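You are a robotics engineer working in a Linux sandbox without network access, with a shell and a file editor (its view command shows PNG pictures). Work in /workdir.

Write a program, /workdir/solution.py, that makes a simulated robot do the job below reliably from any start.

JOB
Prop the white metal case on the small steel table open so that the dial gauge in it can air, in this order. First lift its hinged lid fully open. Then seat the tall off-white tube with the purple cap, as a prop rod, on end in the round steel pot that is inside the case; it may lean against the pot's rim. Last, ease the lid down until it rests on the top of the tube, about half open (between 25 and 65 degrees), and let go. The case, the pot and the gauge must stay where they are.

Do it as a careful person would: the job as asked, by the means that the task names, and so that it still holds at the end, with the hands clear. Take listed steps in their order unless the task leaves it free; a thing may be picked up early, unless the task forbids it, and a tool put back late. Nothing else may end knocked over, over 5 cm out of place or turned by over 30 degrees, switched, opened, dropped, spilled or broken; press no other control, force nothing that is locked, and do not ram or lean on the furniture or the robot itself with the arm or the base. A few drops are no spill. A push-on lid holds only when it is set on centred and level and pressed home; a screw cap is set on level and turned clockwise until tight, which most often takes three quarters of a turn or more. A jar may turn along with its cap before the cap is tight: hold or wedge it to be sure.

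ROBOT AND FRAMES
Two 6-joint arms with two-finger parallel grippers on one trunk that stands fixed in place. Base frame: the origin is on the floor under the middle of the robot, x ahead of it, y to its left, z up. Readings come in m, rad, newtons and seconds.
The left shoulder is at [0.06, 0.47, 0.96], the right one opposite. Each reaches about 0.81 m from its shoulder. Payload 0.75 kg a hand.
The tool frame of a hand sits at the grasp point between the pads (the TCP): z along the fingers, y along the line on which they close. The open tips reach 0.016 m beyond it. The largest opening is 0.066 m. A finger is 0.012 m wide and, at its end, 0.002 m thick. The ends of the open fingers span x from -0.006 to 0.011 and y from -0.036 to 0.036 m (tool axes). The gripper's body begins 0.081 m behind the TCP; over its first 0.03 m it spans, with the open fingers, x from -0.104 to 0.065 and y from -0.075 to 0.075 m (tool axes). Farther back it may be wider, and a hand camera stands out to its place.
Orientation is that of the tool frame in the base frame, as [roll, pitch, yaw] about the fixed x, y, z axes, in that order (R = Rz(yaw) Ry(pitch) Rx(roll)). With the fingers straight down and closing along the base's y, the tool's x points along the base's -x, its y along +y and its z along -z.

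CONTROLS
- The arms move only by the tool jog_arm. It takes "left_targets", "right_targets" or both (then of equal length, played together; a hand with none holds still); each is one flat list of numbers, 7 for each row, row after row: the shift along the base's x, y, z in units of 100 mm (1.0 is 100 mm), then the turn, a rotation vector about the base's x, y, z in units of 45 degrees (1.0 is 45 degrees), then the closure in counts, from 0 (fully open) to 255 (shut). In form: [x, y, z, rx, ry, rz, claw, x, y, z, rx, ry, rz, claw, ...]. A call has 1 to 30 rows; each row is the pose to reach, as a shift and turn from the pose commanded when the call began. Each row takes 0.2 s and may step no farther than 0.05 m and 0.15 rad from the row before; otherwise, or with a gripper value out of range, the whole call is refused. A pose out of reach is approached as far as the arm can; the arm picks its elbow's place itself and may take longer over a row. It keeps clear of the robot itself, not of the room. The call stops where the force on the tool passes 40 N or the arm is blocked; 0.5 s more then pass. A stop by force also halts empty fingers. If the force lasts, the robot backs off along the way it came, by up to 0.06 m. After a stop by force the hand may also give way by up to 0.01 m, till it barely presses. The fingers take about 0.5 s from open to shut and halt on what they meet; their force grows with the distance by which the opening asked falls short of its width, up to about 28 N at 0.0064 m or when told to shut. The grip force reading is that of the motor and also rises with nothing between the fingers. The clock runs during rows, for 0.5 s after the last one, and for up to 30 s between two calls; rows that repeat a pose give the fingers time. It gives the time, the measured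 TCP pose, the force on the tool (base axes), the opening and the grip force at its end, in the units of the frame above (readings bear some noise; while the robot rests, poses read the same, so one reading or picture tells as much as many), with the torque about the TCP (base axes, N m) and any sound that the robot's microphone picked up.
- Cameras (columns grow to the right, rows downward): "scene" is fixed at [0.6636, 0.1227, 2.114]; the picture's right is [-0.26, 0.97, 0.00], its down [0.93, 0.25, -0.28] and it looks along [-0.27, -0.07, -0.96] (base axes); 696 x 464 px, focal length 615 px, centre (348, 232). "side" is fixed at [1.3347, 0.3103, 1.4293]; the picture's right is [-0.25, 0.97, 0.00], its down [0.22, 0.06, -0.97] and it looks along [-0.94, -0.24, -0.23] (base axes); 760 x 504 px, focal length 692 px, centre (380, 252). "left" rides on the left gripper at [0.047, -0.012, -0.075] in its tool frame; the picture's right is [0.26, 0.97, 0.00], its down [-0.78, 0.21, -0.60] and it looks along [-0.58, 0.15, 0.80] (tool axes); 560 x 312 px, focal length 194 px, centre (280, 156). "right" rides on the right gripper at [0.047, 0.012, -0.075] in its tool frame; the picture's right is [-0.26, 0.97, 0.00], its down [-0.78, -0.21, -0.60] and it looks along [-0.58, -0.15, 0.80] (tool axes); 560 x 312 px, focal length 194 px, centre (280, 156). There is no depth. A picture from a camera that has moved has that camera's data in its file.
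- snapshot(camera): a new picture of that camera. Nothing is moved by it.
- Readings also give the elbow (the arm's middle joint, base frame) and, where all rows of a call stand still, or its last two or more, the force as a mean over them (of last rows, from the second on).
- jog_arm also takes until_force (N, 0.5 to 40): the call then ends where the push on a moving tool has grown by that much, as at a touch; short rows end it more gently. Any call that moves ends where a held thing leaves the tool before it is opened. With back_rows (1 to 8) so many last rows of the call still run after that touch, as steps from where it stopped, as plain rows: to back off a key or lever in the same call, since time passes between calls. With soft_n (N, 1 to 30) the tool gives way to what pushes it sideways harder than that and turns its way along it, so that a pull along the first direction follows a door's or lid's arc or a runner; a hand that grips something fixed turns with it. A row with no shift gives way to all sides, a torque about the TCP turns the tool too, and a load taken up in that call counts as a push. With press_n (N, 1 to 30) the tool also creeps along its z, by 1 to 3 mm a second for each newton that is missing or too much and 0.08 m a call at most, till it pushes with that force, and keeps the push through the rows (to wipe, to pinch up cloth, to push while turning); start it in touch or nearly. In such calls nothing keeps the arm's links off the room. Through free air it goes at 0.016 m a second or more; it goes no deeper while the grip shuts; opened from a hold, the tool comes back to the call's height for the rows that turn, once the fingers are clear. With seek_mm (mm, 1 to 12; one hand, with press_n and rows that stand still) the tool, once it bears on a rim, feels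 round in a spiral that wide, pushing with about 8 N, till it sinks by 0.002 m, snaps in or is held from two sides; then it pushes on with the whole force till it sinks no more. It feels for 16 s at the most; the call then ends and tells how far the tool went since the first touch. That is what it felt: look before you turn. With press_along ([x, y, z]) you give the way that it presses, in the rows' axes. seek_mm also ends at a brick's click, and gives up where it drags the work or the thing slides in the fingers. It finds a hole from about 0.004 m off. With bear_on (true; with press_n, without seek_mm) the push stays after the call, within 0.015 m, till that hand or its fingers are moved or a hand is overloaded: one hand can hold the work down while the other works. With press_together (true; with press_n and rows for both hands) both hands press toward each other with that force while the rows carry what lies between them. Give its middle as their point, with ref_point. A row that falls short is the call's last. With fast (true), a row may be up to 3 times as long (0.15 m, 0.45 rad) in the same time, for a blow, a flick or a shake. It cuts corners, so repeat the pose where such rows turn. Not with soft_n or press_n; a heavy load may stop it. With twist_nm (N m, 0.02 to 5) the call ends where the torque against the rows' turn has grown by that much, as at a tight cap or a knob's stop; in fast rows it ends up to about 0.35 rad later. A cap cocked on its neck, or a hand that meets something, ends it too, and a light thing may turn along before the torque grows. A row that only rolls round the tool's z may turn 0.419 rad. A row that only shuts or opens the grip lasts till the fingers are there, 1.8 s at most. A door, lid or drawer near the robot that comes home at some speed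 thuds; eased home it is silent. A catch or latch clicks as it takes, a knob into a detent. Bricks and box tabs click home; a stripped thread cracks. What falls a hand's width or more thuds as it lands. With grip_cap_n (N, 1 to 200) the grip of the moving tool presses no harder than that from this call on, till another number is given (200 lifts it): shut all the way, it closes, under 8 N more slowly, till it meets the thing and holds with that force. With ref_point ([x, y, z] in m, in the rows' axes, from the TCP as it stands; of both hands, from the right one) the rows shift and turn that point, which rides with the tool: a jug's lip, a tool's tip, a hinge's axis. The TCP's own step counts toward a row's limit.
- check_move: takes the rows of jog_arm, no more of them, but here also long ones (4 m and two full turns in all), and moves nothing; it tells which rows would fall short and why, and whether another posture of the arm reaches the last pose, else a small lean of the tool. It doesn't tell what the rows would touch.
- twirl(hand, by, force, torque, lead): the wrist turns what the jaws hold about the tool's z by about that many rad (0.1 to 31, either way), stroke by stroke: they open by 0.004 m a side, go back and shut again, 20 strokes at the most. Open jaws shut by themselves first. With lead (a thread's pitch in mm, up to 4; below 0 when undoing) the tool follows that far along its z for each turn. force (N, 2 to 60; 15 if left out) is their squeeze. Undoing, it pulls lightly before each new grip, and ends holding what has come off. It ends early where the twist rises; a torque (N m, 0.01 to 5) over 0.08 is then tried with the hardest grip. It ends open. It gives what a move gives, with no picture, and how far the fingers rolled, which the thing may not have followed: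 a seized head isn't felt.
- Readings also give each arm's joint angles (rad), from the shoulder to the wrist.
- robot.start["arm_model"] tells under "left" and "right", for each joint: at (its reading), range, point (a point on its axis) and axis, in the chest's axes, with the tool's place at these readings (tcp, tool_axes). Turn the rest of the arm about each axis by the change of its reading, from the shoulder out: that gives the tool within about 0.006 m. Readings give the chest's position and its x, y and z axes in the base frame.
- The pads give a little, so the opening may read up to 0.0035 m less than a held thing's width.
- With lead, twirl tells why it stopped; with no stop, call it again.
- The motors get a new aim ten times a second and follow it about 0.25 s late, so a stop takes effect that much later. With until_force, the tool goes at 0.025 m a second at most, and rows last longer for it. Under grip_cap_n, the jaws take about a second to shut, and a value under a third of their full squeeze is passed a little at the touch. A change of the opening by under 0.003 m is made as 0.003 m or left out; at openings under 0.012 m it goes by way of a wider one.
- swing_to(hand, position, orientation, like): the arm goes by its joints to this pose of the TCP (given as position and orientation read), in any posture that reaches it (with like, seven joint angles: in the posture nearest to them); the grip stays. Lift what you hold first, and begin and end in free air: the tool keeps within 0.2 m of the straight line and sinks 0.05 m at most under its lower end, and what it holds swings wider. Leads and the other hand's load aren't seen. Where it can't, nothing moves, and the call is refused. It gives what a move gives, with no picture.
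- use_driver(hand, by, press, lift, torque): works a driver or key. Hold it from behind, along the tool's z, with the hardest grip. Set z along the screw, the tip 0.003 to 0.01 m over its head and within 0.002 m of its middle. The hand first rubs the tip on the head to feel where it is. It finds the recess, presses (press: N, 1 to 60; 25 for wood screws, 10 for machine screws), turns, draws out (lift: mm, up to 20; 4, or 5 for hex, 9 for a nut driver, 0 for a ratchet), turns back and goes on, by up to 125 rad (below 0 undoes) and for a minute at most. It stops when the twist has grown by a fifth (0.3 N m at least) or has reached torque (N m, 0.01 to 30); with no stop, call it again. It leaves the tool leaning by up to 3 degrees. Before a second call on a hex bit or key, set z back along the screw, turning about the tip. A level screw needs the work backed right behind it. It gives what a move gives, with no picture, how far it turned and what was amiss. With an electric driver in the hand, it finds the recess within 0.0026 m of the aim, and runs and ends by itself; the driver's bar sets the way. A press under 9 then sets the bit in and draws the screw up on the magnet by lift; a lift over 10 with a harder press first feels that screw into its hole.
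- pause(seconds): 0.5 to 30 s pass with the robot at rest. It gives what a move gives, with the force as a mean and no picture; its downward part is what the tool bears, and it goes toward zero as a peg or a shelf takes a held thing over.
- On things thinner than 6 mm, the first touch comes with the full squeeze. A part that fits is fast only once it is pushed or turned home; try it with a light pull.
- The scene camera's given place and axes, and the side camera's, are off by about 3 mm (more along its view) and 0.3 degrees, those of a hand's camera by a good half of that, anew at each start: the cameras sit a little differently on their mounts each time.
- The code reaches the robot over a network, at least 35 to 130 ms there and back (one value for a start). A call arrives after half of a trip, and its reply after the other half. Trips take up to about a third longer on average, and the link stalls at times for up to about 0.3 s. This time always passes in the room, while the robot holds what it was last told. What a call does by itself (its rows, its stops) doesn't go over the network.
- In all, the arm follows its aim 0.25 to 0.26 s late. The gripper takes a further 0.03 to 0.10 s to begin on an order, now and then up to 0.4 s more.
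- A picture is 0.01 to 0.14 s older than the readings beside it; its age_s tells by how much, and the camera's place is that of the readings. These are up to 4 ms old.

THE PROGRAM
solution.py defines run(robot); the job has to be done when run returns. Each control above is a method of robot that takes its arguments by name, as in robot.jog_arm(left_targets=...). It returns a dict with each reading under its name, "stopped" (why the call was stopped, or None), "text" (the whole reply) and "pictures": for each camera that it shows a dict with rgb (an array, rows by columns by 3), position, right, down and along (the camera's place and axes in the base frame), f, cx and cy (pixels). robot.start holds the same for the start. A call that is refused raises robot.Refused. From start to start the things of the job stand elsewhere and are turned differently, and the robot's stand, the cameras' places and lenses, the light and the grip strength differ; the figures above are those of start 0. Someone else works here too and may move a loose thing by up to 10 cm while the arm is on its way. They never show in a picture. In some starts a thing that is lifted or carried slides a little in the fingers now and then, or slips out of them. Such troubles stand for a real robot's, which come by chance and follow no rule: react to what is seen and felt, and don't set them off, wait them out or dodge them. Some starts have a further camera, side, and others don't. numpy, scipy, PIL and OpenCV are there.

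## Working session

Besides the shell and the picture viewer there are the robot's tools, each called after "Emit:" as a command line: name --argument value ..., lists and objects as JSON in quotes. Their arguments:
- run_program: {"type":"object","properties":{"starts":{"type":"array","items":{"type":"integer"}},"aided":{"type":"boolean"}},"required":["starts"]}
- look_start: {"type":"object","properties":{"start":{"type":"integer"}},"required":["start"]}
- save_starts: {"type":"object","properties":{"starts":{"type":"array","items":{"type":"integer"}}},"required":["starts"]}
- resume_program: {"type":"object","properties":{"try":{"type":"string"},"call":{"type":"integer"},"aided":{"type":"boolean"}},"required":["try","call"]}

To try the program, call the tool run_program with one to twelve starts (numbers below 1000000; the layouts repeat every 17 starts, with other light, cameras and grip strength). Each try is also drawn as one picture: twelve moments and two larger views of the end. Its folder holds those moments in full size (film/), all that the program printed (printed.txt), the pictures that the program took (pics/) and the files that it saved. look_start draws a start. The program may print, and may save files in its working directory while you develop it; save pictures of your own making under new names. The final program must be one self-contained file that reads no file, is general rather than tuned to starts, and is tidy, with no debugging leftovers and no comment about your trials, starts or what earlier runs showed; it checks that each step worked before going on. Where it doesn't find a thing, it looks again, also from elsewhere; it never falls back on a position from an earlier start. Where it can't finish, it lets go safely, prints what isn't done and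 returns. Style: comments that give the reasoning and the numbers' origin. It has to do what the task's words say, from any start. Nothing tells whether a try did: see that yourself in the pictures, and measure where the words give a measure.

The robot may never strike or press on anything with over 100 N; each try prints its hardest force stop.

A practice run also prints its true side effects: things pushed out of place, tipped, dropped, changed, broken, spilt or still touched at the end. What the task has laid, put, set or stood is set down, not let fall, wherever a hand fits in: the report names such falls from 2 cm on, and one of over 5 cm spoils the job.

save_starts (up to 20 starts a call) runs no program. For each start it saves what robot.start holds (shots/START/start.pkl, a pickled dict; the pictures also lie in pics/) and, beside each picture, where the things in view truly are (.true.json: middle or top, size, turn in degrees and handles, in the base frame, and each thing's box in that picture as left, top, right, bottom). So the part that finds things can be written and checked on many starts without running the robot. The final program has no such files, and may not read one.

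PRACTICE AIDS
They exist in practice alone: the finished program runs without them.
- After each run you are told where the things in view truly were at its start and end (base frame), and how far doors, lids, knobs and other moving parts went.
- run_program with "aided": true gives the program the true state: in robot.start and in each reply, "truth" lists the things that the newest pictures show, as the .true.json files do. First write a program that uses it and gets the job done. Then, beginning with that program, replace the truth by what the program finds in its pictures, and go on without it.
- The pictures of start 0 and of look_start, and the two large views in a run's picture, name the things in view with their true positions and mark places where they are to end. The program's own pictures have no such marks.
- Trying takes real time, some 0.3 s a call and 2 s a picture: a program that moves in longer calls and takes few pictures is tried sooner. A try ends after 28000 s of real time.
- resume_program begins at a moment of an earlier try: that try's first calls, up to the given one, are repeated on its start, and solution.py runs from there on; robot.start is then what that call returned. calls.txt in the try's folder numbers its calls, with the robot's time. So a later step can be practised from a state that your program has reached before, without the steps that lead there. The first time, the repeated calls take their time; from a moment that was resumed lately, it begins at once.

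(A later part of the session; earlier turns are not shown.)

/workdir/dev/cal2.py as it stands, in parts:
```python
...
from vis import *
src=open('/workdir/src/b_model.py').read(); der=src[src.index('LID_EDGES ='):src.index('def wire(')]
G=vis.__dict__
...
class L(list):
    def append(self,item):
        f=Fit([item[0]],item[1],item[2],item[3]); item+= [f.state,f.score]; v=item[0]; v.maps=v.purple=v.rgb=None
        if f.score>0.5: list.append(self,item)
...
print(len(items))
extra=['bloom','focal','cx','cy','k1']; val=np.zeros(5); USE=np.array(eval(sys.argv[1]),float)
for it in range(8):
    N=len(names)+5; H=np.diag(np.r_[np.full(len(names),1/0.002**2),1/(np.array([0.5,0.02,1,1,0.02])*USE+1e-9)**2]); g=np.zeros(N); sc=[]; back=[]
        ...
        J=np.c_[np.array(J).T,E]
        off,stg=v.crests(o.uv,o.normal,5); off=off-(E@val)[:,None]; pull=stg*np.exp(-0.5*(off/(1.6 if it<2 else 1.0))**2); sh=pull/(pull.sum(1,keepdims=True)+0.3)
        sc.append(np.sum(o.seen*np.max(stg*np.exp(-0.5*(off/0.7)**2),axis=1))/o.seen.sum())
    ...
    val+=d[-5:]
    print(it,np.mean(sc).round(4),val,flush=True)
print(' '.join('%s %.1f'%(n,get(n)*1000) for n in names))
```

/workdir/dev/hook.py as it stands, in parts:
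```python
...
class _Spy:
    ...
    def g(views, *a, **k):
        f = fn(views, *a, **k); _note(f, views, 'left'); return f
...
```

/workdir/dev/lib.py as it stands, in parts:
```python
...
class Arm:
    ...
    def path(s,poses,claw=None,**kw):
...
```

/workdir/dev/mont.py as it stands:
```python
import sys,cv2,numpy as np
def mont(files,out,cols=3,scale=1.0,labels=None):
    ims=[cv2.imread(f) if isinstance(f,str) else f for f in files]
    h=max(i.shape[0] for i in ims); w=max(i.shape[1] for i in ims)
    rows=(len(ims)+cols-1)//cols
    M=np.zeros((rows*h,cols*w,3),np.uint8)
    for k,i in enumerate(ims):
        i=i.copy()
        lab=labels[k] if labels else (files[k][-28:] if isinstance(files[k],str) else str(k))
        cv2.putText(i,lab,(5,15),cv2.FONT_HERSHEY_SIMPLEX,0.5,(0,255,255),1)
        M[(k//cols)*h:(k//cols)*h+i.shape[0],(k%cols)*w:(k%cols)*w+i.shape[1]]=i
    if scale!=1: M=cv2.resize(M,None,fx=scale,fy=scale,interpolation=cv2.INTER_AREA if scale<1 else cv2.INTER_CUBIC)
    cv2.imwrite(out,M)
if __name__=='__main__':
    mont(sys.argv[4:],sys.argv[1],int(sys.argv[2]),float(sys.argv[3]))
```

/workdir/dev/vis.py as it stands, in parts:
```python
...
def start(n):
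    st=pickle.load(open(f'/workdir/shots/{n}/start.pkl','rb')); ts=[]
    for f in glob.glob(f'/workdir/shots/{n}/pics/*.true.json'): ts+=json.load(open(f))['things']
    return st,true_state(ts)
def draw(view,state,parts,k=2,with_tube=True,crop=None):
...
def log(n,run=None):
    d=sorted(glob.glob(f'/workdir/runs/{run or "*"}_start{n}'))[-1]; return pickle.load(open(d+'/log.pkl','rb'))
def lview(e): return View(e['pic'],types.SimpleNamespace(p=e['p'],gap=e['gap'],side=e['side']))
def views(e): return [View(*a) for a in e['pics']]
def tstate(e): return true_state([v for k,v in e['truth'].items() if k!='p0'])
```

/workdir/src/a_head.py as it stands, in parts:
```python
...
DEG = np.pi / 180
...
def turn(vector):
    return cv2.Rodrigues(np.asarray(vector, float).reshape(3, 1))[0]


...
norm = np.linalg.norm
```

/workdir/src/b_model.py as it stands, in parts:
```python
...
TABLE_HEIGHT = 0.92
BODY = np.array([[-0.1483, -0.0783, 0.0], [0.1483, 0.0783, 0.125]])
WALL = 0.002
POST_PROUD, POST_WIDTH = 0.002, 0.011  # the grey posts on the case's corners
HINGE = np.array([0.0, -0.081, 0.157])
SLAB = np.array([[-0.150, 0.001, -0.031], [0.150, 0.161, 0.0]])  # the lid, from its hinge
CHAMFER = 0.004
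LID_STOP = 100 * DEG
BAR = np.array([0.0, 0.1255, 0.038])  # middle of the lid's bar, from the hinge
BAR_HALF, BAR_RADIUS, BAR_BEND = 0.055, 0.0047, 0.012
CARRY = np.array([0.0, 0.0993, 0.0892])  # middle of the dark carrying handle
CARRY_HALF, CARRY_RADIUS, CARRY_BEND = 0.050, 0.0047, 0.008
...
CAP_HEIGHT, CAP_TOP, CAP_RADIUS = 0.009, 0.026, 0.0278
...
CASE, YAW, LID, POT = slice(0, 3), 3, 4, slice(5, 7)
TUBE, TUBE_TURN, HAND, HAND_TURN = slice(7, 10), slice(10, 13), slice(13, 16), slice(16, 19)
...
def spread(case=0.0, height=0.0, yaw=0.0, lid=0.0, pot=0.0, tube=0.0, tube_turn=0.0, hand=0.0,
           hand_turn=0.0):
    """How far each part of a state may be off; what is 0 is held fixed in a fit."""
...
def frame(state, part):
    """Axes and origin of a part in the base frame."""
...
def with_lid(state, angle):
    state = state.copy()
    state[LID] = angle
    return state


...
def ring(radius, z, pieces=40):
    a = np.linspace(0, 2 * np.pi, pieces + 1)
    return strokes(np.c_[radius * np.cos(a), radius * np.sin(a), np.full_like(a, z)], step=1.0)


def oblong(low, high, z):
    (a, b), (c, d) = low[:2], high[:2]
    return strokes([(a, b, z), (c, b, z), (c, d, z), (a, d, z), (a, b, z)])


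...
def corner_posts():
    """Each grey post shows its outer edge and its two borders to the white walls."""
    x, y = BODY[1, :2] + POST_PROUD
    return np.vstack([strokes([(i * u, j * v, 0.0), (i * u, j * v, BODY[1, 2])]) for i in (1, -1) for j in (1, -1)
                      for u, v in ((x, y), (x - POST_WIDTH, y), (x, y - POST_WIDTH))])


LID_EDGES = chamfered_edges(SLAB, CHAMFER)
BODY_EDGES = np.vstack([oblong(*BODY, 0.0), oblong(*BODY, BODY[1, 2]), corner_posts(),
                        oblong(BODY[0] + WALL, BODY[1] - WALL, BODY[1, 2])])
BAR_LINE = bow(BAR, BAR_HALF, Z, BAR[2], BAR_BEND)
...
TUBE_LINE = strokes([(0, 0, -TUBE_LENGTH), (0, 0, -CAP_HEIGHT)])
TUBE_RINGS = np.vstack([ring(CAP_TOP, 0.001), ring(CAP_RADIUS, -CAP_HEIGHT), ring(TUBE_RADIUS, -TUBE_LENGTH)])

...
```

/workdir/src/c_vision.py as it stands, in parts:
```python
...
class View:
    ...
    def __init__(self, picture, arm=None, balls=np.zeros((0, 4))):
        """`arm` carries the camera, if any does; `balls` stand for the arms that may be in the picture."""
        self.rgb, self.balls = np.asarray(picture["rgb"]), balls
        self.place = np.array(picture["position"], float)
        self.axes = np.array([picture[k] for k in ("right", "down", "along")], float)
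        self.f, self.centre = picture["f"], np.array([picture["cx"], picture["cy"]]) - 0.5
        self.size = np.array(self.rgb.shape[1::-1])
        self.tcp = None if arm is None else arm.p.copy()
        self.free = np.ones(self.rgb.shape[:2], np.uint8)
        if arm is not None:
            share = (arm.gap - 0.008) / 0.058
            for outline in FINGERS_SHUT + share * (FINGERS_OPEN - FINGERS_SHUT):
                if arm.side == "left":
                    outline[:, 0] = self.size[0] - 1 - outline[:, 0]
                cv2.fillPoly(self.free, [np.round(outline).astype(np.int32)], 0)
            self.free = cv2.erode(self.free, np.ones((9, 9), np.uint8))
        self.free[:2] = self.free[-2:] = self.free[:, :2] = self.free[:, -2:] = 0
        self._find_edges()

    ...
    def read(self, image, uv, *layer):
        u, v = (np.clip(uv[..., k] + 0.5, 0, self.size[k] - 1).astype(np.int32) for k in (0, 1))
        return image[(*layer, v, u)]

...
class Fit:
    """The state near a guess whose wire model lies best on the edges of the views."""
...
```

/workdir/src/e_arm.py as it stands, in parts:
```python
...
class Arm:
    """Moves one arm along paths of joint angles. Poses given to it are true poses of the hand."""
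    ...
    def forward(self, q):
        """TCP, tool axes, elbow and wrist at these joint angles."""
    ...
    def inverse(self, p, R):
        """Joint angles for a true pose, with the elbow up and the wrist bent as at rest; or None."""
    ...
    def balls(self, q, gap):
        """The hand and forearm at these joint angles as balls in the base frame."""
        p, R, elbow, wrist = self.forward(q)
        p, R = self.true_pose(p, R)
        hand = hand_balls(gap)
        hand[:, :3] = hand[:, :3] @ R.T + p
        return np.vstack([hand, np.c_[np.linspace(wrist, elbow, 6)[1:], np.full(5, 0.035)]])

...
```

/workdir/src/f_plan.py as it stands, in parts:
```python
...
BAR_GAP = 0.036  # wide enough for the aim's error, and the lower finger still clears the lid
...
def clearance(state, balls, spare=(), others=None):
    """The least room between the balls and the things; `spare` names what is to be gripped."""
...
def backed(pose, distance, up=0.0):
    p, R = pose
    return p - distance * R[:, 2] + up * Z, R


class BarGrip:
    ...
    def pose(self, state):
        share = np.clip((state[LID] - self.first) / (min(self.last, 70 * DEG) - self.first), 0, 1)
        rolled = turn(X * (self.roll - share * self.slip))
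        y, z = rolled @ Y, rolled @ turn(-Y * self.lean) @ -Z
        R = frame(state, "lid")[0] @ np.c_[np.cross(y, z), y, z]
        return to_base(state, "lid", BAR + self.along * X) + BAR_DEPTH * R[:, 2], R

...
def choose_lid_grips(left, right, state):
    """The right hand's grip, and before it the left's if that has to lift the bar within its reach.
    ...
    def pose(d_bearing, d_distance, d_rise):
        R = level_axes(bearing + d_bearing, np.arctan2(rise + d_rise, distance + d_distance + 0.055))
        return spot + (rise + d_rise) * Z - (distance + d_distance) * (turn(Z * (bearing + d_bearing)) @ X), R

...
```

```bash
cd /workdir/dev; sed -i 's/val=np.zeros(5)/val=np.array([0,0,0.5,0.5,0])/; s/for it in range(8)/for it in range(16)/; s/1.6 if it<2 else 1.0/1.6 if it<1 else 1.0/; s/    print(it,np.mean(sc).round(4),val,flush=True)/    if it%5==0: print(it,np.mean(sc).round(4),val," ".join("%s %.1f"%(n,get(n)*1000) for n in names),flush=True)/' cal2.py; timeout 570 python cal2.py "[1,0,0,0,0]"; python - <<'E'
import json,glob
for f in sorted(glob.glob('/workdir/shots/15/pics/*.true.json')):
    for t in json.load(open(f))['things']: print(t)
E
```

```text
181
0 0.5853 [ 0.0529 -0.      0.5     0.5    -0.    ] BAR_HALF 54.9 BAR_RADIUS 4.7 CARRY_HALF 49.9 CARRY_RADIUS 4.6 WALL 1.4 POST_PROUD 2.2 POST_WIDTH 10.8 CHAMFER 2.1 CAP_TOP 26.3 CAP_RADIUS 27.7 CAP_HEIGHT 9.2 TUBE_RADIUS 26.7 CARRY[1] 98.9 CARRY[2] 89.5 BAR[1] 125.2 BAR[2] 38.2 BODY[1,2] 125.4 SLAB[0,2] -30.1 SLAB[1,2] -0.6 SLAB[0,1] 1.4 SLAB[1,1] 160.0 SLABX 149.0 BODYX 148.2 BODYY 78.2 EX[0] -0.3 EX[1] 0.0 EX[2] -0.2
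5 0.6688 [ 0.0918 -0.      0.5     0.5    -0.    ] BAR_HALF 55.0 BAR_RADIUS 5.0 CARRY_HALF 50.1 CARRY_RADIUS 4.8 WALL 0.4 POST_PROUD 2.3 POST_WIDTH 11.7 CHAMFER 3.0 CAP_TOP 26.0 CAP_RADIUS 28.0 CAP_HEIGHT 9.1 TUBE_RADIUS 26.9 CARRY[1] 99.9 CARRY[2] 88.3 BAR[1] 124.4 BAR[2] 37.5 BODY[1,2] 124.7 SLAB[0,2] -30.3 SLAB[1,2] -1.0 SLAB[0,1] 0.4 SLAB[1,1] 159.2 SLABX 149.3 BODYX 149.2 BODYY 78.0 EX[0] -1.5 EX[1] -0.5 EX[2] -1.1
10 0.6915 [ 0.0726 -0.      0.5     0.5    -0.    ] BAR_HALF 55.0 BAR_RADIUS 5.1 CARRY_HALF 50.1 CARRY_RADIUS 4.8 WALL 0.1 POST_PROUD 2.5 POST_WIDTH 11.6 CHAMFER 3.1 CAP_TOP 25.9 CAP_RADIUS 27.8 CAP_HEIGHT 9.1 TUBE_RADIUS 26.9 CARRY[1] 100.3 CARRY[2] 88.0 BAR[1] 124.2 BAR[2] 37.2 BODY[1,2] 124.5 SLAB[0,2] -30.5 SLAB[1,2] -1.0 SLAB[0,1] 0.2 SLAB[1,1] 159.0 SLABX 149.3 BODYX 149.2 BODYY 77.6 EX[0] -2.1 EX[1] -0.7 EX[2] -1.6
15 0.6982 [ 0.0618 -0.      0.5     0.5    -0.    ] BAR_HALF 55.0 BAR_RADIUS 5.2 CARRY_HALF 50.1 CARRY_RADIUS 4.7 WALL 0.0 POST_PROUD 2.6 POST_WIDTH 11.6 CHAMFER 3.2 CAP_TOP 25.9 CAP_RADIUS 27.8 CAP_HEIGHT 9.1 TUBE_RADIUS 26.9 CARRY[1] 100.5 CARRY[2] 88.2 BAR[1] 124.2 BAR[2] 37.2 BODY[1,2] 124.5 SLAB[0,2] -30.5 SLAB[1,2] -0.9 SLAB[0,1] 0.1 SLAB[1,1] 159.0 SLABX 149.3 BODYX 149.3 BODYY 77.4 EX[0] -2.2 EX[1] -0.6 EX[2] -1.7
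BAR_HALF 55.0 BAR_RADIUS 5.2 CARRY_HALF 50.1 CARRY_RADIUS 4.7 WALL 0.0 POST_PROUD 2.6 POST_WIDTH 11.6 CHAMFER 3.2 CAP_TOP 25.9 CAP_RADIUS 27.8 CAP_HEIGHT 9.1 TUBE_RADIUS 26.9 CARRY[1] 100.5 CARRY[2] 88.2 BAR[1] 124.2 BAR[2] 37.2 BODY[1,2] 124.5 SLAB[0,2] -30.5 SLAB[1,2] -0.9 SLAB[0,1] 0.1 SLAB[1,1] 159.0 SLABX 149.3 BODYX 149.3 BODYY 77.4 EX[0] -2.2 EX[1] -0.6 EX[2] -1.7
{'name': 'gauge case lid', 'centre': [0.51, -0.167, 1.063], 'handles': [[0.51, -0.123, 1.115]], 'moves': 'turns', 'axis': [1.0, 0.0, 0.0], 'pivot': [0.51, -0.248, 1.077], 'now': -0.0, 'shut_open': [0.0, 100.0]}
{'name': 'grease cartridge', 'centre': [0.535, -0.004, 1.025], 'size': [0.052, 0.052, 0.21], 'yaw': -64.0, 'tilt': 0, 'foot_top_z': [0.92, 1.13]}
{'name': 'oil pot', 'centre': [0.44, -0.148, 0.966], 'size': [0.098, 0.093, 0.08], 'yaw': 90.0, 'tilt': 0, 'foot_top_z': [0.926, 1.006]}
{'name': 'gauge case', 'centre': [0.51, -0.155, 0.982], 'size': [0.3, 0.185, 0.125], 'yaw': -180.0, 'tilt': 0, 'foot_top_z': [0.92, 1.045]}
{'name': 'gauge case lid', 'centre': [0.51, -0.167, 1.063], 'handles': [[0.51, -0.123, 1.115]], 'moves': 'turns', 'axis': [1.0, 0.0, 0.0], 'pivot': [0.51, -0.248, 1.077], 'now': -0.0, 'shut_open': [0.0, 100.0], 'box': [462, 53, 560, 236]}
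{'name': 'grease cartridge', 'centre': [0.535, -0.004, 1.025], 'size': [0.052, 0.052, 0.21], 'yaw': -64.0, 'tilt': 0, 'foot_top_z': [0.92, 1.13]}
{'name': 'oil pot', 'centre': [0.44, -0.148, 0.966], 'size': [0.098, 0.093, 0.08], 'yaw': 90.0, 'tilt': 0, 'foot_top_z': [0.926, 1.006], 'box': [497, 73, 512, 107]}
{'name': 'gauge case', 'centre': [0.51, -0.155, 0.982], 'size': [0.3, 0.185, 0.125], 'yaw': -180.0, 'tilt': 0, 'foot_top_z': [0.92, 1.045], 'box': [418, 3, 560, 192]}
{'name': 'gauge case lid', 'centre': [0.51, -0.167, 1.063], 'handles': [[0.51, -0.123, 1.115]], 'moves': 'turns', 'axis': [1.0, 0.0, 0.0], 'pivot': [0.51, -0.248, 1.077], 'now': -0.0, 'shut_open': [0.0, 100.0], 'box': [220, 244, 330, 431]}
{'name': 'grease cartridge', 'centre': [0.535, -0.004, 1.025], 'size': [0.052, 0.052, 0.21], 'yaw': -64.0, 'tilt': 0, 'foot_top_z': [0.92, 1.13], 'box': [354, 312, 389, 361]}
{'name': 'oil pot', 'centre': [0.44, -0.148, 0.966], 'size': [0.098, 0.093, 0.08], 'yaw': 90.0, 'tilt': 0, 'foot_top_z': [0.926, 1.006]}
{'name': 'gauge case', 'centre': [0.51, -0.155, 0.982], 'size': [0.3, 0.185, 0.125], 'yaw': -180.0, 'tilt': 0, 'foot_top_z': [0.92, 1.045], 'box': [234, 248, 337, 433]}
{'name': 'gauge case lid', 'centre': [0.51, -0.167, 1.063], 'handles': [[0.51, -0.123, 1.115]], 'moves': 'turns', 'axis': [1.0, 0.0, 0.0], 'pivot': [0.51, -0.248, 1.077], 'now': -0.0, 'shut_open': [0.0, 100.0], 'box': [376, 288, 588, 427]}
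{'name': 'grease cartridge', 'centre': [0.535, -0.004, 1.025], 'size': [0.052, 0.052, 0.21], 'yaw': -64.0, 'tilt': 0, 'foot_top_z': [0.92, 1.13], 'box': [385, 259, 422, 358]}
{'name': 'oil pot', 'centre': [0.44, -0.148, 0.966], 'size': [0.098, 0.093, 0.08], 'yaw': 90.0, 'tilt': 0, 'foot_top_z': [0.926, 1.006], 'box': [410, 396, 478, 426]}
{'name': 'gauge case', 'centre': [0.51, -0.155, 0.982], 'size': [0.3, 0.185, 0.125], 'yaw': -180.0, 'tilt': 0, 'foot_top_z': [0.92, 1.045], 'box': [373, 334, 588, 500]}
```

```bash
cd /workdir; cat > dev/ev.py <<'E'
# refits logged fits with the present model, compares with the truth
from vis import *
import os
res={}
for d in sorted(glob.glob('/workdir/runs/01[0-9]_start*')):
    if not os.path.exists(d+'/log.pkl'): continue
    seen=set(); lids=[]; tubes=[]
    for e in pickle.load(open(d+'/log.pkl','rb')):
        if e['n'] in seen or 'gauge case lid' not in e['truth'] or e['who'] not in('watch','grasp_tube'): continue
        seen.add(e['n']); v=(views(e) if 'pics' in e else [lview(e)]); ts=tstate(e); g=e['state'].copy(); g[HAND]+=ts[CASE]-g[CASE]; g[CASE]=ts[CASE]; g[POT]=ts[POT]
        if e['who']=='watch':
            if e['n']>50 and e['n']%4: continue
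            f=Fit(v,g,('body','lid'),spread(hand=0.005,hand_turn=1.5,lid=5)); lids.append('%.0f:%+.1f'%(ts[LID]/DEG,(f.state-ts)[LID]/DEG)); res.setdefault('lid',[]).append((f.state-ts)[LID]/DEG); res.setdefault('sc',[]).append(f.score)
        else:
            g[LID]=ts[LID]; g[YAW]=ts[YAW]; g[TUBE]=ts[TUBE]
            f=Fit(v,g,('body','lid'),spread(hand=0.005,hand_turn=1.5)); f2=Fit(v,f.state,('tube',),spread(tube=0.008))
            tubes.append('%.2f%s'%(f2.score,((f2.state-ts)[TUBE]*1000).round().astype(int))); res.setdefault('tube',[]).append(norm((f2.state-ts)[TUBE])*1000)
    print(d[-10:],' '.join(lids),'|',' '.join(tubes))
print({k:(np.mean(v).round(2),np.std(v).round(2)) for k,v in res.items()})
E
cd dev; python ev.py; cd ..; python - <<'E'
def sub(f,a,b,n=1):
    s=open(f).read(); assert s.count(a)>=1,(f,a); open(f,'w').write(s.replace(a,b) if n==0 else s.replace(a,b,n))
f='src/b_model.py'
sub(f,"BODY = np.array([[-0.1483, -0.0783, 0.0], [0.1483, 0.0783, 0.125]])","BODY = np.array([[-0.1493, -0.0775, -0.001], [0.1493, 0.0775, 0.125]])")
sub(f,"POST_PROUD, POST_WIDTH = 0.002, 0.011","POST_PROUD, POST_WIDTH = 0.0025, 0.0116")
sub(f,"HINGE = np.array([0.0, -0.081, 0.157])","HINGE = np.array([0.0, -0.0788, 0.1565])")
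sub(f,"SLAB = np.array([[-0.150, 0.001, -0.031], [0.150, 0.161, 0.0]])","SLAB = np.array([[-0.1493, 0.0, -0.0305], [0.1493, 0.159, -0.001]])")
sub(f,"CHAMFER = 0.004","CHAMFER = 0.003")
sub(f,"BAR = np.array([0.0, 0.1255, 0.038])","BAR = np.array([0.0, 0.1243, 0.0373])")
sub(f,"BAR_HALF, BAR_RADIUS, BAR_BEND = 0.055, 0.0047, 0.012","BAR_HALF, BAR_RADIUS, BAR_BEND = 0.055, 0.005, 0.012")
sub(f,"CARRY = np.array([0.0, 0.0993, 0.0892])","CARRY = np.array([0.0, 0.1005, 0.0887])")
sub(f,"""BODY_EDGES = np.vstack([oblong(*BODY, 0.0), oblong(*BODY, BODY[1, 2]), corner_posts(),
                        oblong(BODY[0] + WALL, BODY[1] - WALL, BODY[1, 2])])""","BODY_EDGES = np.vstack([oblong(*BODY, BODY[0, 2]), oblong(*BODY, BODY[1, 2]), corner_posts()])")
sub(f,"ring(CAP_TOP, 0.001), ring(CAP_RADIUS","ring(CAP_TOP, 0.0007), ring(CAP_RADIUS")
sub('src/c_vision.py','np.array([picture["cx"], picture["cy"]]) - 0.5','np.array([picture["cx"], picture["cy"]], float)')
E
cd dev; python ev.py
```

```text
10_start11 33:-0.8 65:-0.6 88:-0.5 100:-0.2 77:-1.2 62:-0.8 57:-1.0 53:-1.1 49:-1.1 44:-0.9 | 0.71[-1  0 -1] 0.62[2 3 0]
011_start0 35:-1.2 67:-1.0 88:-1.7 100:-1.9 100:+1.7 84:-2.6 67:-1.5 63:-1.4 59:-1.7 56:-1.8 48:-1.9 43:-1.6 | 0.71[0 2 0] 0.61[6 2 7]
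11_start10  | 
11_start12  | 
11_start15 37:-1.2 68:-2.4 89:-2.4 100:-1.9 100:-0.6 | 0.58[ 1 -2 -7] 0.53[ 5 -4 -8]
11_start16  | 
011_start3 35:-0.6 66:-0.6 87:-1.8 99:-0.2 100:+0.2 82:-1.8 62:-1.1 58:-1.1 54:-1.3 51:-1.3 44:-1.3 | 0.73[ 3 -1 -8] 0.62[ 5 -2 -7]
12_start10 34:-0.9 66:-0.2 89:-2.4 100:-3.8 100:-2.0 100:-2.2 83:-2.3 43:-1.2 | 0.72[ 2  1 -9] 0.63[ 2  0 -9]
12_start12 67:-2.2 89:-3.2 100:-6.4 100:-6.0 100:-5.9 100:-5.7 100:-4.7 | 0.52[  0  10 -15] 0.43[  3   7 -18]
12_start15 36:-1.0 68:-2.2 90:-1.2 100:-1.0 | 0.59[ 1 -1 -7] 0.57[2 1 4]
12_start16 31:-1.4 67:-1.1 89:-2.0 100:+0.3 81:-1.0 58:-1.3 50:-1.3 43:-1.0 | 0.68[ 2  1 -6] 0.62[ 7  5 -3]
{'lid': (np.float64(-1.66), np.float64(1.44)), 'sc': (np.float64(0.75), np.float64(0.04)), 'tube': (np.float64(8.37), np.float64(4.79))}
10_start11 33:-0.6 65:+0.1 88:+1.0 100:+2.0 77:+0.2 62:-0.2 57:-0.3 53:-0.4 49:-0.3 44:-0.2 | 0.73[ 2 -1  0] 0.59[ 0 -1  0]
011_start0 35:-0.9 67:-0.3 88:+0.3 100:+0.4 100:+1.2 84:-0.1 67:-0.6 63:-0.7 59:-0.9 56:-1.0 48:-1.0 43:-0.9 | 0.55[ 0  2 -8] 0.61[ 4 -4  4]
11_start10  | 
11_start12  | 
11_start15 37:-0.4 68:-0.7 89:+1.0 100:+1.5 100:+1.8 | 0.56[ 2 -4 -7] 0.56[ 3 -4 -7]
11_start16  | 
011_start3 35:-0.6 66:-0.2 87:+0.4 99:+2.2 100:+2.3 82:-0.2 62:-0.6 58:-0.6 54:-0.8 51:-0.7 44:-0.7 | 0.74[ 4 -1 -6] 0.62[ 6 -2 -2]
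12_start10 34:-0.9 66:-0.3 89:+0.0 100:+0.5 100:+1.0 100:+2.1 83:+0.2 43:-0.7 | 0.69[ 1  2 -8] 0.57[  1   1 -10]
12_start12 67:-0.7 89:-0.4 100:-1.5 100:-1.0 100:-1.1 100:-1.1 100:+1.9 | 0.51[  4   4 -16] 0.40[  4   4 -20]
12_start15 36:-0.7 68:-0.8 90:+1.7 100:+1.7 | 0.57[ 1 -3 -7] 0.60[ 0 -1  3]
12_start16 31:-1.3 67:-0.1 89:+1.3 100:+2.9 81:+1.6 58:-0.4 50:-0.6 43:-0.6 | 0.66[ 2  1 -5] 0.56[ 2 -3  0]
{'lid': (np.float64(0.05), np.float64(1.04)), 'sc': (np.float64(0.78), np.float64(0.03)), 'tube': (np.float64(7.81), np.float64(5.08))}
```

```bash
cd /workdir/dev; cat > v9.py <<'E'
from vis import *
ims=[]
for n,k in ((12,50),(12,52),(10,27),(10,29),(12,56),(15,25)):
    e=[e for e in log(n) if e['n']==k][-1]; v=views(e)[0]; s=e['state'].copy()
    ims+=[draw(v,s,('body','lid','tube'),k=2)[:,200:920]]
mont(ims,'/tmp/a.png',2)
E
python v9.py
```

```text
(no output)
```

View /tmp/a.png

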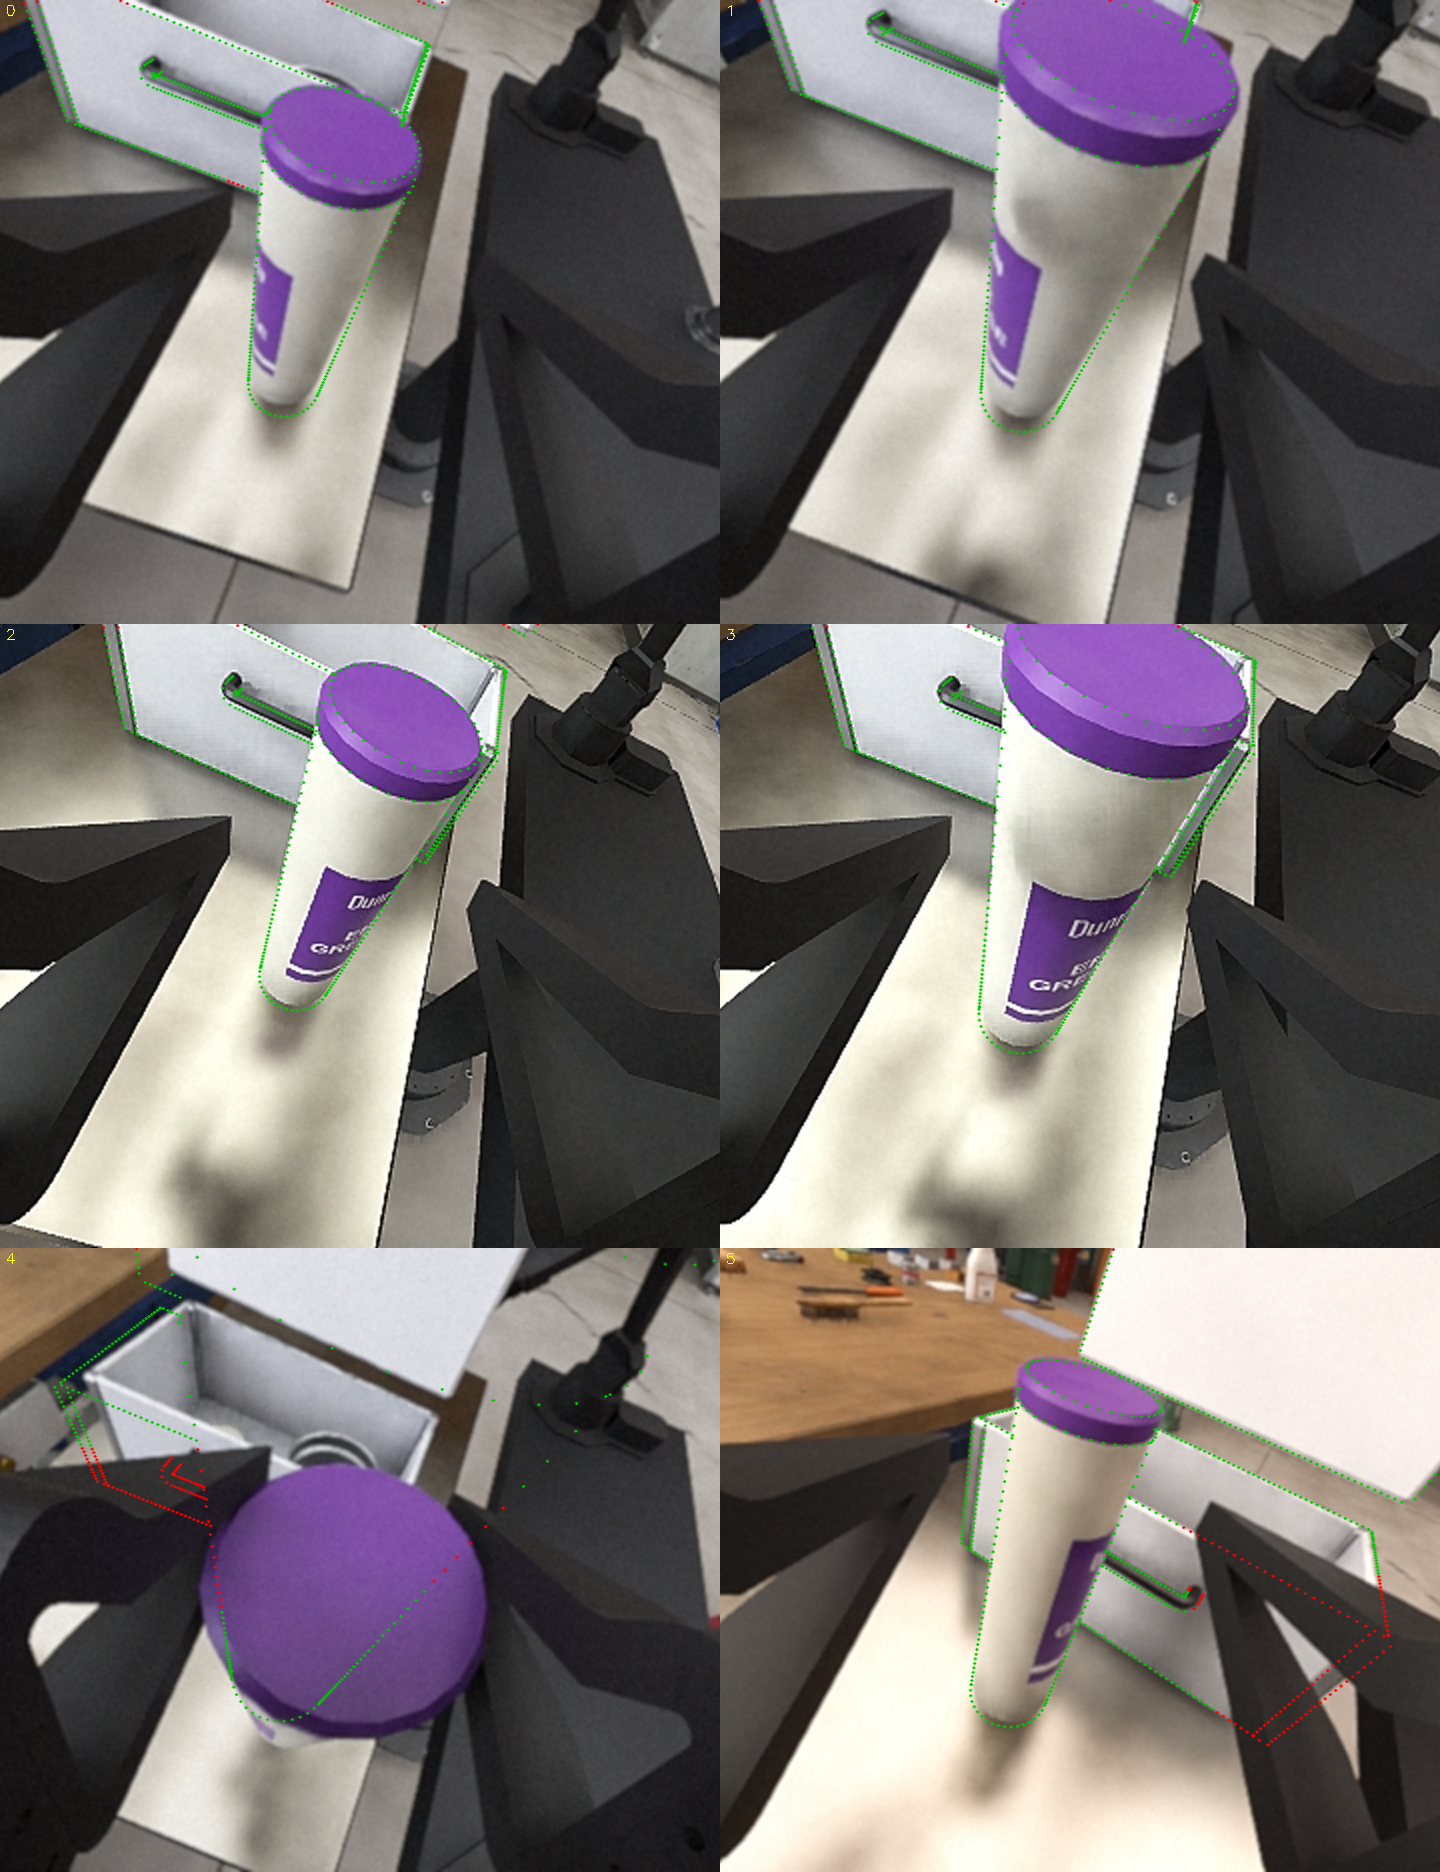

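```bash
cd /workdir/dev; cat > v10.py <<'E'
from vis import *
ims=[]
for n,k in ((12,56),(10,33),(10,37),(10,39),(16,48),(15,34)):
    e=[e for e in log(n) if e['n']==k][0]; v=views(e)[0]; s=e['guess'].copy(); a=e['pics'][0][1]
    best=None
    for sl in (0,0.015,0.03,0.045):
        g=s.copy(); g[TUBE]-=sl*frame(s,'tube')[0][:,2]
        f=Fit([v],g,('tube',),spread(tube=(0.004,0.004,0.008),tube_turn=(3,3,0)))
        R=turn(s[HAND_TURN])@a.R; p=a.p+s[HAND]
        print(n,k,sl,'%.2f len %d'%(f.score,f.length['tube']),'top in tool',((f.state[TUBE]-p)@R*1000).round(),'axis',(frame(f.state,'tube')[0][:,2]@R).round(3),'gap %.1f'%(a.gap*1000))
        if best is None or f.score>best.score: best=f
    ims+=[draw(v,best.state,('body','lid','tube','pot'),k=2)[:,200:920]]
mont(ims,'/tmp/a.png',2,0.8)
E
python v10.py
```

```text
12 56 0 0.20 len 355 top in tool [ 46.  -1. -25.] axis [ 0.901  0.032 -0.433] gap 47.1
12 56 0.015 0.22 len 372 top in tool [ 46.  -3. -19.] axis [ 0.911  0.017 -0.411] gap 47.1
12 56 0.03 0.53 len 273 top in tool [  3.  -1. -18.] axis [ 0.897 -0.018 -0.442] gap 47.1
12 56 0.045 0.55 len 272 top in tool [  3.  -1. -18.] axis [ 0.897 -0.016 -0.443] gap 47.1
10 33 0 0.59 len 411 top in tool [ 50.  -2. -23.] axis [ 0.934 -0.008 -0.357] gap 50.2
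10 33 0.015 0.41 len 374 top in tool [ 13.  -3. -10.] axis [ 0.909 -0.063 -0.412] gap 50.2
10 33 0.03 0.46 len 376 top in tool [ 8. -2. -7.] axis [ 0.911 -0.058 -0.409] gap 50.2
10 33 0.045 0.44 len 360 top in tool [-0. -3. -5.] axis [ 0.904 -0.069 -0.421] gap 50.2
10 37 0 0.59 len 416 top in tool [ 49.  -2. -22.] axis [ 0.934 -0.006 -0.357] gap 50.2
10 37 0.015 0.42 len 386 top in tool [ 21.  -1. -13.] axis [ 0.926 -0.006 -0.376] gap 50.2
10 37 0.03 0.43 len 375 top in tool [ 9. -1. -8.] axis [ 0.924 -0.005 -0.382] gap 50.2
10 37 0.045 0.40 len 371 top in tool [  9.  -3. -10.] axis [ 0.919 -0.027 -0.392] gap 50.2
10 39 0 0.60 len 416 top in tool [ 49.  -2. -22.] axis [ 0.933 -0.006 -0.359] gap 50.2
10 39 0.015 0.42 len 389 top in tool [11. -1. -7.] axis [ 0.938 -0.007 -0.346] gap 50.2
10 39 0.03 0.47 len 388 top in tool [ 9. -1. -6.] axis [ 0.939 -0.006 -0.343] gap 50.2
10 39 0.045 0.47 len 376 top in tool [ 1. -1. -5.] axis [ 0.92   0.003 -0.393] gap 50.2
16 48 0 0.64 len 463 top in tool [ 48.  -2. -16.] axis [ 0.96  -0.011 -0.281] gap 49.6
16 48 0.015 0.43 len 414 top in tool [ 23.  -2. -10.] axis [ 0.953 -0.017 -0.303] gap 49.6
16 48 0.03 0.46 len 412 top in tool [-7. -1. -1.] axis [ 0.945  0.006 -0.328] gap 49.6
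16 48 0.045 0.48 len 412 top in tool [-7. -1. -1.] axis [ 0.945  0.006 -0.327] gap 49.6
15 34 0 0.53 len 474 top in tool [ 52.  -3. -16.] axis [ 0.986 -0.003 -0.165] gap 49.2
15 34 0.015 0.38 len 539 top in tool [ 41.  -2. -14.] axis [ 0.986 -0.004 -0.169] gap 49.2
15 34 0.03 0.42 len 422 top in tool [ 18.  -5. -14.] axis [ 0.979 -0.023 -0.2  ] gap 49.2
15 34 0.045 0.41 len 409 top in tool [  3.  -5. -11.] axis [ 0.977 -0.032 -0.211] gap 49.2
```

View /tmp/a.png

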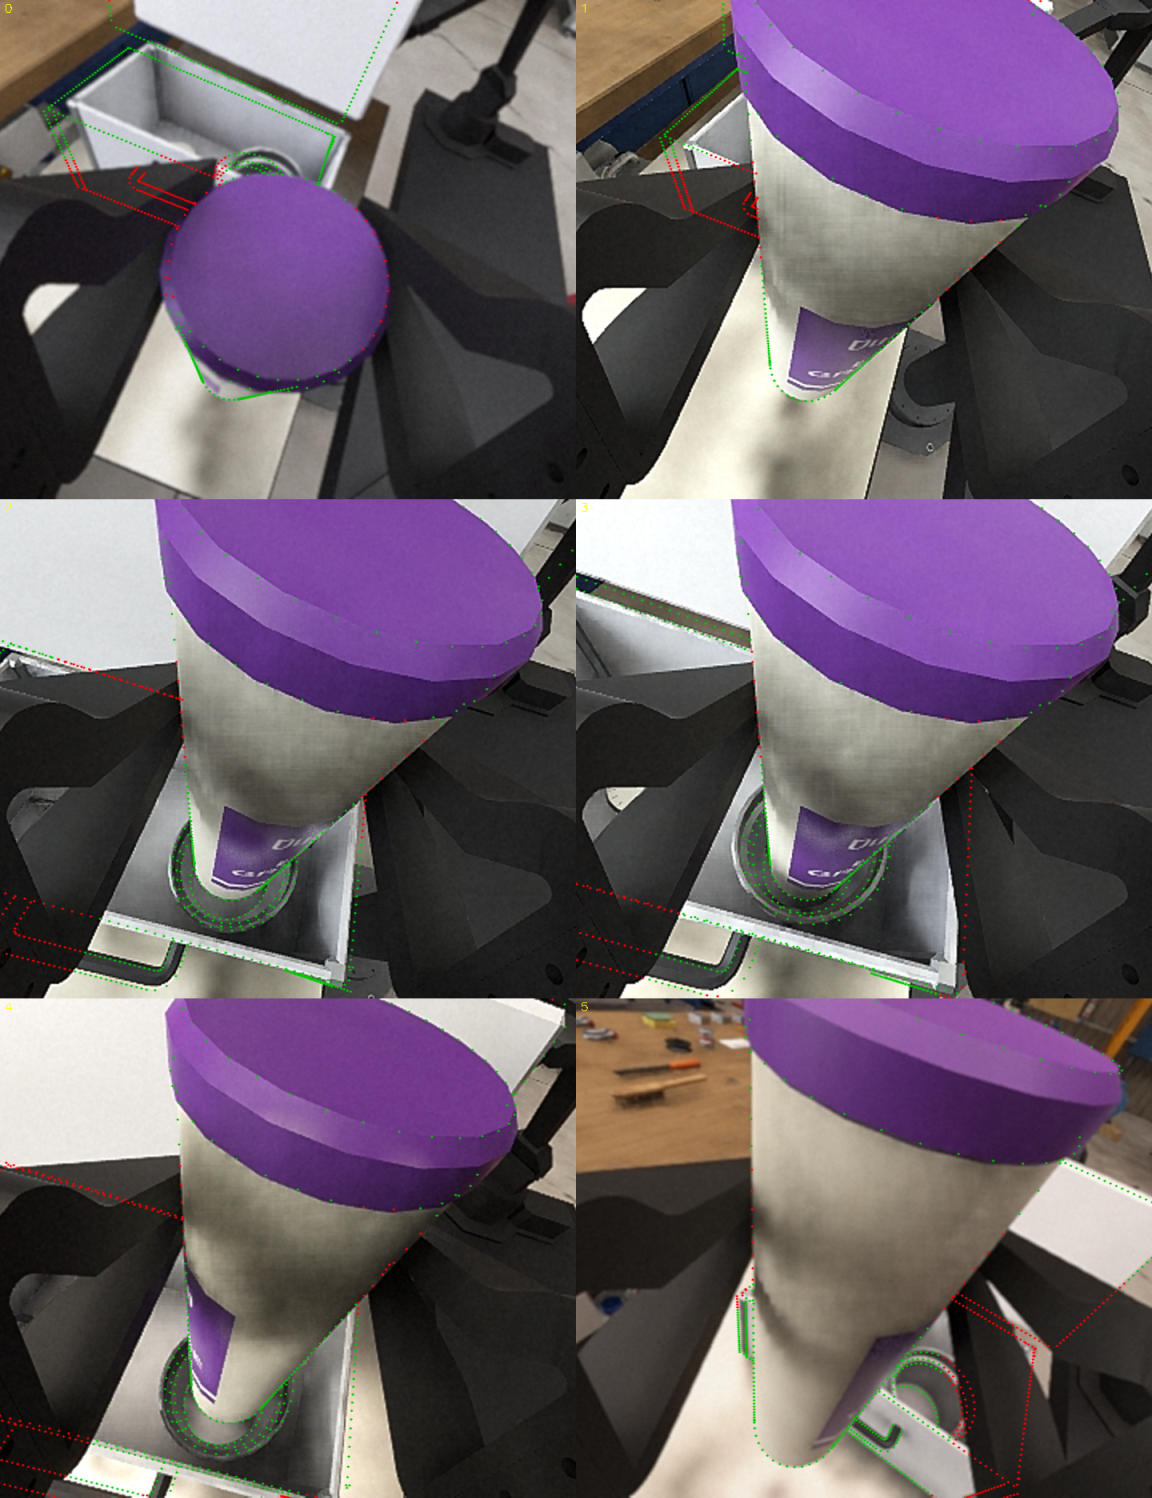

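```bash
cd /workdir/runs; sed -n 50,58p 012_start12/calls.txt | cut -c1-400; ls 012_start12/pics | head -60 | tr '\n' ' '; ls 012_start12/film; sed -n 30,34p 012_start15/calls.txt | cut -c1-300
```

```text
50 113.2 s snapshot
51 115.2 s jog_arm
52 115.3 s snapshot
53 117.5 s jog_arm
54 119.1 s jog_arm
55 122.3 s jog_arm
56 122.4 s snapshot
57 123.5 s jog_arm
58 123.6 s snapshot
000_left.json 000_left.png 000_right.json 000_right.png 000_scene.json 000_scene.png 000_side.json 000_side.png 001_scene.json 001_scene.png 002_side.json 002_side.png 005_left.json 005_left.png 010_right.json 010_right.png 014_left.json 014_left.png 016_left.json 016_left.png 022_right.json 022_right.png 024_right.json 024_right.png 033_left.json 033_left.png 035_left.json 035_left.png 038_left.json 038_left.png 040_left.json 040_left.png 042_left.json 042_left.png 045_left.json 045_left.png 047_left.json 047_left.png 048_scene.json 048_scene.png 049_side.json 049_side.png 052_left.json 052_left.png 054_left.json 054_left.png 056_left.json 056_left.png 057_scene.json 057_scene.png 058_left.json 058_left.png 062_left.json 062_left.png 064_left.json 064_left.png 069_left.json 069_left.png 071_left.json 071_left.png 00_0s.png
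01_16s.png
02_28s.png
03_42s.png
04_54s.png
05_69s.png
06_76s.png
07_86s.png
08_106s.png
09_119s.png
10_126s.png
11_139s.png
30 60.7 s jog_arm
31 60.8 s snapshot
32 62.5 s jog_arm
33 63.7 s jog_arm
34 63.8 s snapshot
```

```bash
cd /workdir; cat > solution.py <<'E'
import numpy as np
def run(robot):
    def show(tag,r):
        s=robot.snapshot(camera='left'); t=s['truth']; t=t['things'] if isinstance(t,dict) else t
        x=[x for x in t if x['name']=='grease cartridge']
        print(tag,np.round(r['left_position'],4),r['left_finger_gap'],r['left_gripper_force'],r['left_force'],r['stopped'],x and (x[0].get('centre'),x[0].get('tilt')))
    show('before',robot.jog_arm(left_targets=[0,0,0,0,0,0,0]))
    show('closed',robot.jog_arm(left_targets=[0,0,0,0,0,0,255]*4))
    for k in range(6):
        show('lift',robot.jog_arm(left_targets=[0,0,0.15,0,0,0,255,0,0,0.3,0,0,0,255]))
E
```

```text
(no output)
```

Emit:
resume_program --try "012_start12" --call 53 --aided true

```text
start 12: the program ran to its end; ended at 127 s after 16 calls; force stops 0; side effects: grease cartridge is still touched; gauge case lid is still touched; picture: runs/013_start12/film.png
truly, at the start (base frame, m): gauge case lid middle [0.491, 0.101, 1.063], turned to -0.0 degrees (shut 0.0, open 100.0); grease cartridge middle [0.373, 0.346, 1.025], turned 101.0 degrees; bronze bush middle [0.631, 0.4, 0.94], turned 90.0 degrees
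truly, at the end (base frame, m): gauge case lid middle [0.506, 0.013, 1.159], turned to 100.0 degrees (shut 0.0, open 100.0); grease cartridge middle [0.378, 0.351, 1.15], turned 101.0 degrees; gauge case middle [0.505, 0.114, 0.987], turned -180.0 degrees; oil pot middle [0.435, 0.122, 0.971], turned 91.0 degrees; dial indicator middle [0.588, 0.105, 0.94], turned 91.0 degrees; bronze bush middle [0.631, 0.4, 0.94], turned 90.0 degrees
truly, parts that move: gauge case lid turns from 0 (shut) to 100 (open) degrees: -0 at the start, -0 to 100 on the way, 100 at the end
before [0.3787 0.3474 1.087 ] 0.0661 0.1 [-0.4, 2.2, 7.0] None ([0.373, 0.346, 1.025], 0)
closed [0.3798 0.3476 1.0869] 0.049 26.1 [1.9, 1.9, 5.0] None ([0.372, 0.346, 1.025], 0)
lift [0.3823 0.3484 1.0995] 0.049 26.6 [1.5, 0.0, -15.1] None ([0.372, 0.347, 1.038], 2)
lift [0.3822 0.3486 1.1319] 0.049 25.8 [1.8, -0.9, -5.2] None ([0.372, 0.348, 1.026], 2)
lift [0.3838 0.3492 1.159 ] 0.049 26.1 [2.3, -2.2, -13.2] None ([0.374, 0.349, 1.053], 2)
lift [0.3856 0.3497 1.1894] 0.049 25.7 [1.9, -2.3, -13.4] None ([0.377, 0.35, 1.083], 2)
lift [0.3857 0.3502 1.2222] 0.049 25.9 [-2.6, -1.6, -13.9] None ([0.379, 0.351, 1.115], 2)
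lift [0.3822 0.3493 1.2564] 0.049 26.5 [-9.8, -2.1, -14.8] None ([0.378, 0.351, 1.15], 1)
```

```bash
cd /workdir; python dev/mont.py /tmp/a.png 2 1 runs/012_start12/film/09_119s.png runs/012_start12/film/11_139s.png; cat > dev/p3.py <<'E'
from vis import *
for n in range(17):
    st,s=start(n); rb=types.SimpleNamespace(start=st); L,R=Arm(rb,'left'),Arm(rb,'right')
    if n not in (0,3,7,12,15): continue
    l,g=choose_lid_grips(L,R,s); at=with_lid(s,100*DEG)
    for d in (0,0.08,0.15):
        q=R.inverse(*backed(g.pose(at),d))
        if q is None: print(n,d,None); continue
        p,Rr,el,wr=R.forward(q); print(n,d,'tcp',p.round(3),'z',Rr[:,2].round(2),'wrist',wr.round(3),'elbow',el.round(3),'clear %.3f'%clearance(at,R.balls(q,BAR_GAP),('bar',)))
E
cd dev; python p3.py
```

```text
0 0 tcp [ 0.51  -0.137  1.195] z [0.5  0.56 0.66] wrist [ 0.411 -0.248  1.062] elbow [ 0.195 -0.384  1.221] clear 0.009
0 0.08 tcp [ 0.47  -0.181  1.142] z [0.5  0.56 0.66] wrist [ 0.371 -0.292  1.009] elbow [ 0.191 -0.395  1.226] clear 0.004
0 0.15 tcp [ 0.436 -0.22   1.095] z [0.5  0.56 0.66] wrist [ 0.336 -0.331  0.963] elbow [ 0.201 -0.399  1.222] clear -0.043
3 0 tcp [ 0.373 -0.136  1.195] z [0.26 0.68 0.68] wrist [ 0.321 -0.273  1.059] elbow [ 0.137 -0.412  1.25 ] clear 0.010
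3 0.08 tcp [ 0.352 -0.191  1.14 ] z [0.26 0.68 0.68] wrist [ 0.3   -0.327  1.004] elbow [ 0.15  -0.417  1.247] clear -0.002
3 0.15 tcp [ 0.334 -0.239  1.093] z [0.26 0.68 0.68] wrist [ 0.282 -0.375  0.956] elbow [ 0.182 -0.418  1.236] clear -0.050
7 0 tcp [ 0.428 -0.264  1.195] z [0.34 0.77 0.54] wrist [ 0.36  -0.418  1.087] elbow [ 0.118 -0.46   1.26 ] clear 0.011
7 0.08 tcp [ 0.401 -0.326  1.151] z [0.34 0.77 0.54] wrist [ 0.332 -0.479  1.044] elbow [ 0.124 -0.472  1.259] clear 0.038
7 0.15 tcp [ 0.377 -0.379  1.114] z [0.34 0.77 0.54] wrist [ 0.308 -0.533  1.006] elbow [ 0.144 -0.491  1.253] clear 0.000
12 0 tcp [ 0.459 -0.036  1.195] z [0.26 0.62 0.74] wrist [ 0.407 -0.16   1.047] elbow [ 0.21  -0.336  1.19 ] clear 0.010
12 0.08 tcp [ 0.438 -0.086  1.136] z [0.26 0.62 0.74] wrist [ 0.386 -0.21   0.988] elbow [ 0.215 -0.347  1.193] clear -0.018
12 0.15 tcp [ 0.42  -0.13   1.084] z [0.26 0.62 0.74] wrist [ 0.368 -0.254  0.936] elbow [ 0.23  -0.351  1.184] clear -0.069
15 0 tcp [ 0.478 -0.304  1.194] z [0.42 0.74 0.52] wrist [ 0.394 -0.452  1.091] elbow [ 0.143 -0.466  1.254] clear 0.011
15 0.08 tcp [ 0.444 -0.363  1.153] z [0.42 0.74 0.52] wrist [ 0.36  -0.512  1.049] elbow [ 0.143 -0.482  1.254] clear 0.043
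15 0.15 tcp [ 0.415 -0.415  1.117] z [0.42 0.74 0.52] wrist [ 0.33  -0.564  1.013] elbow [ 0.155 -0.503  1.249] clear 0.007
```

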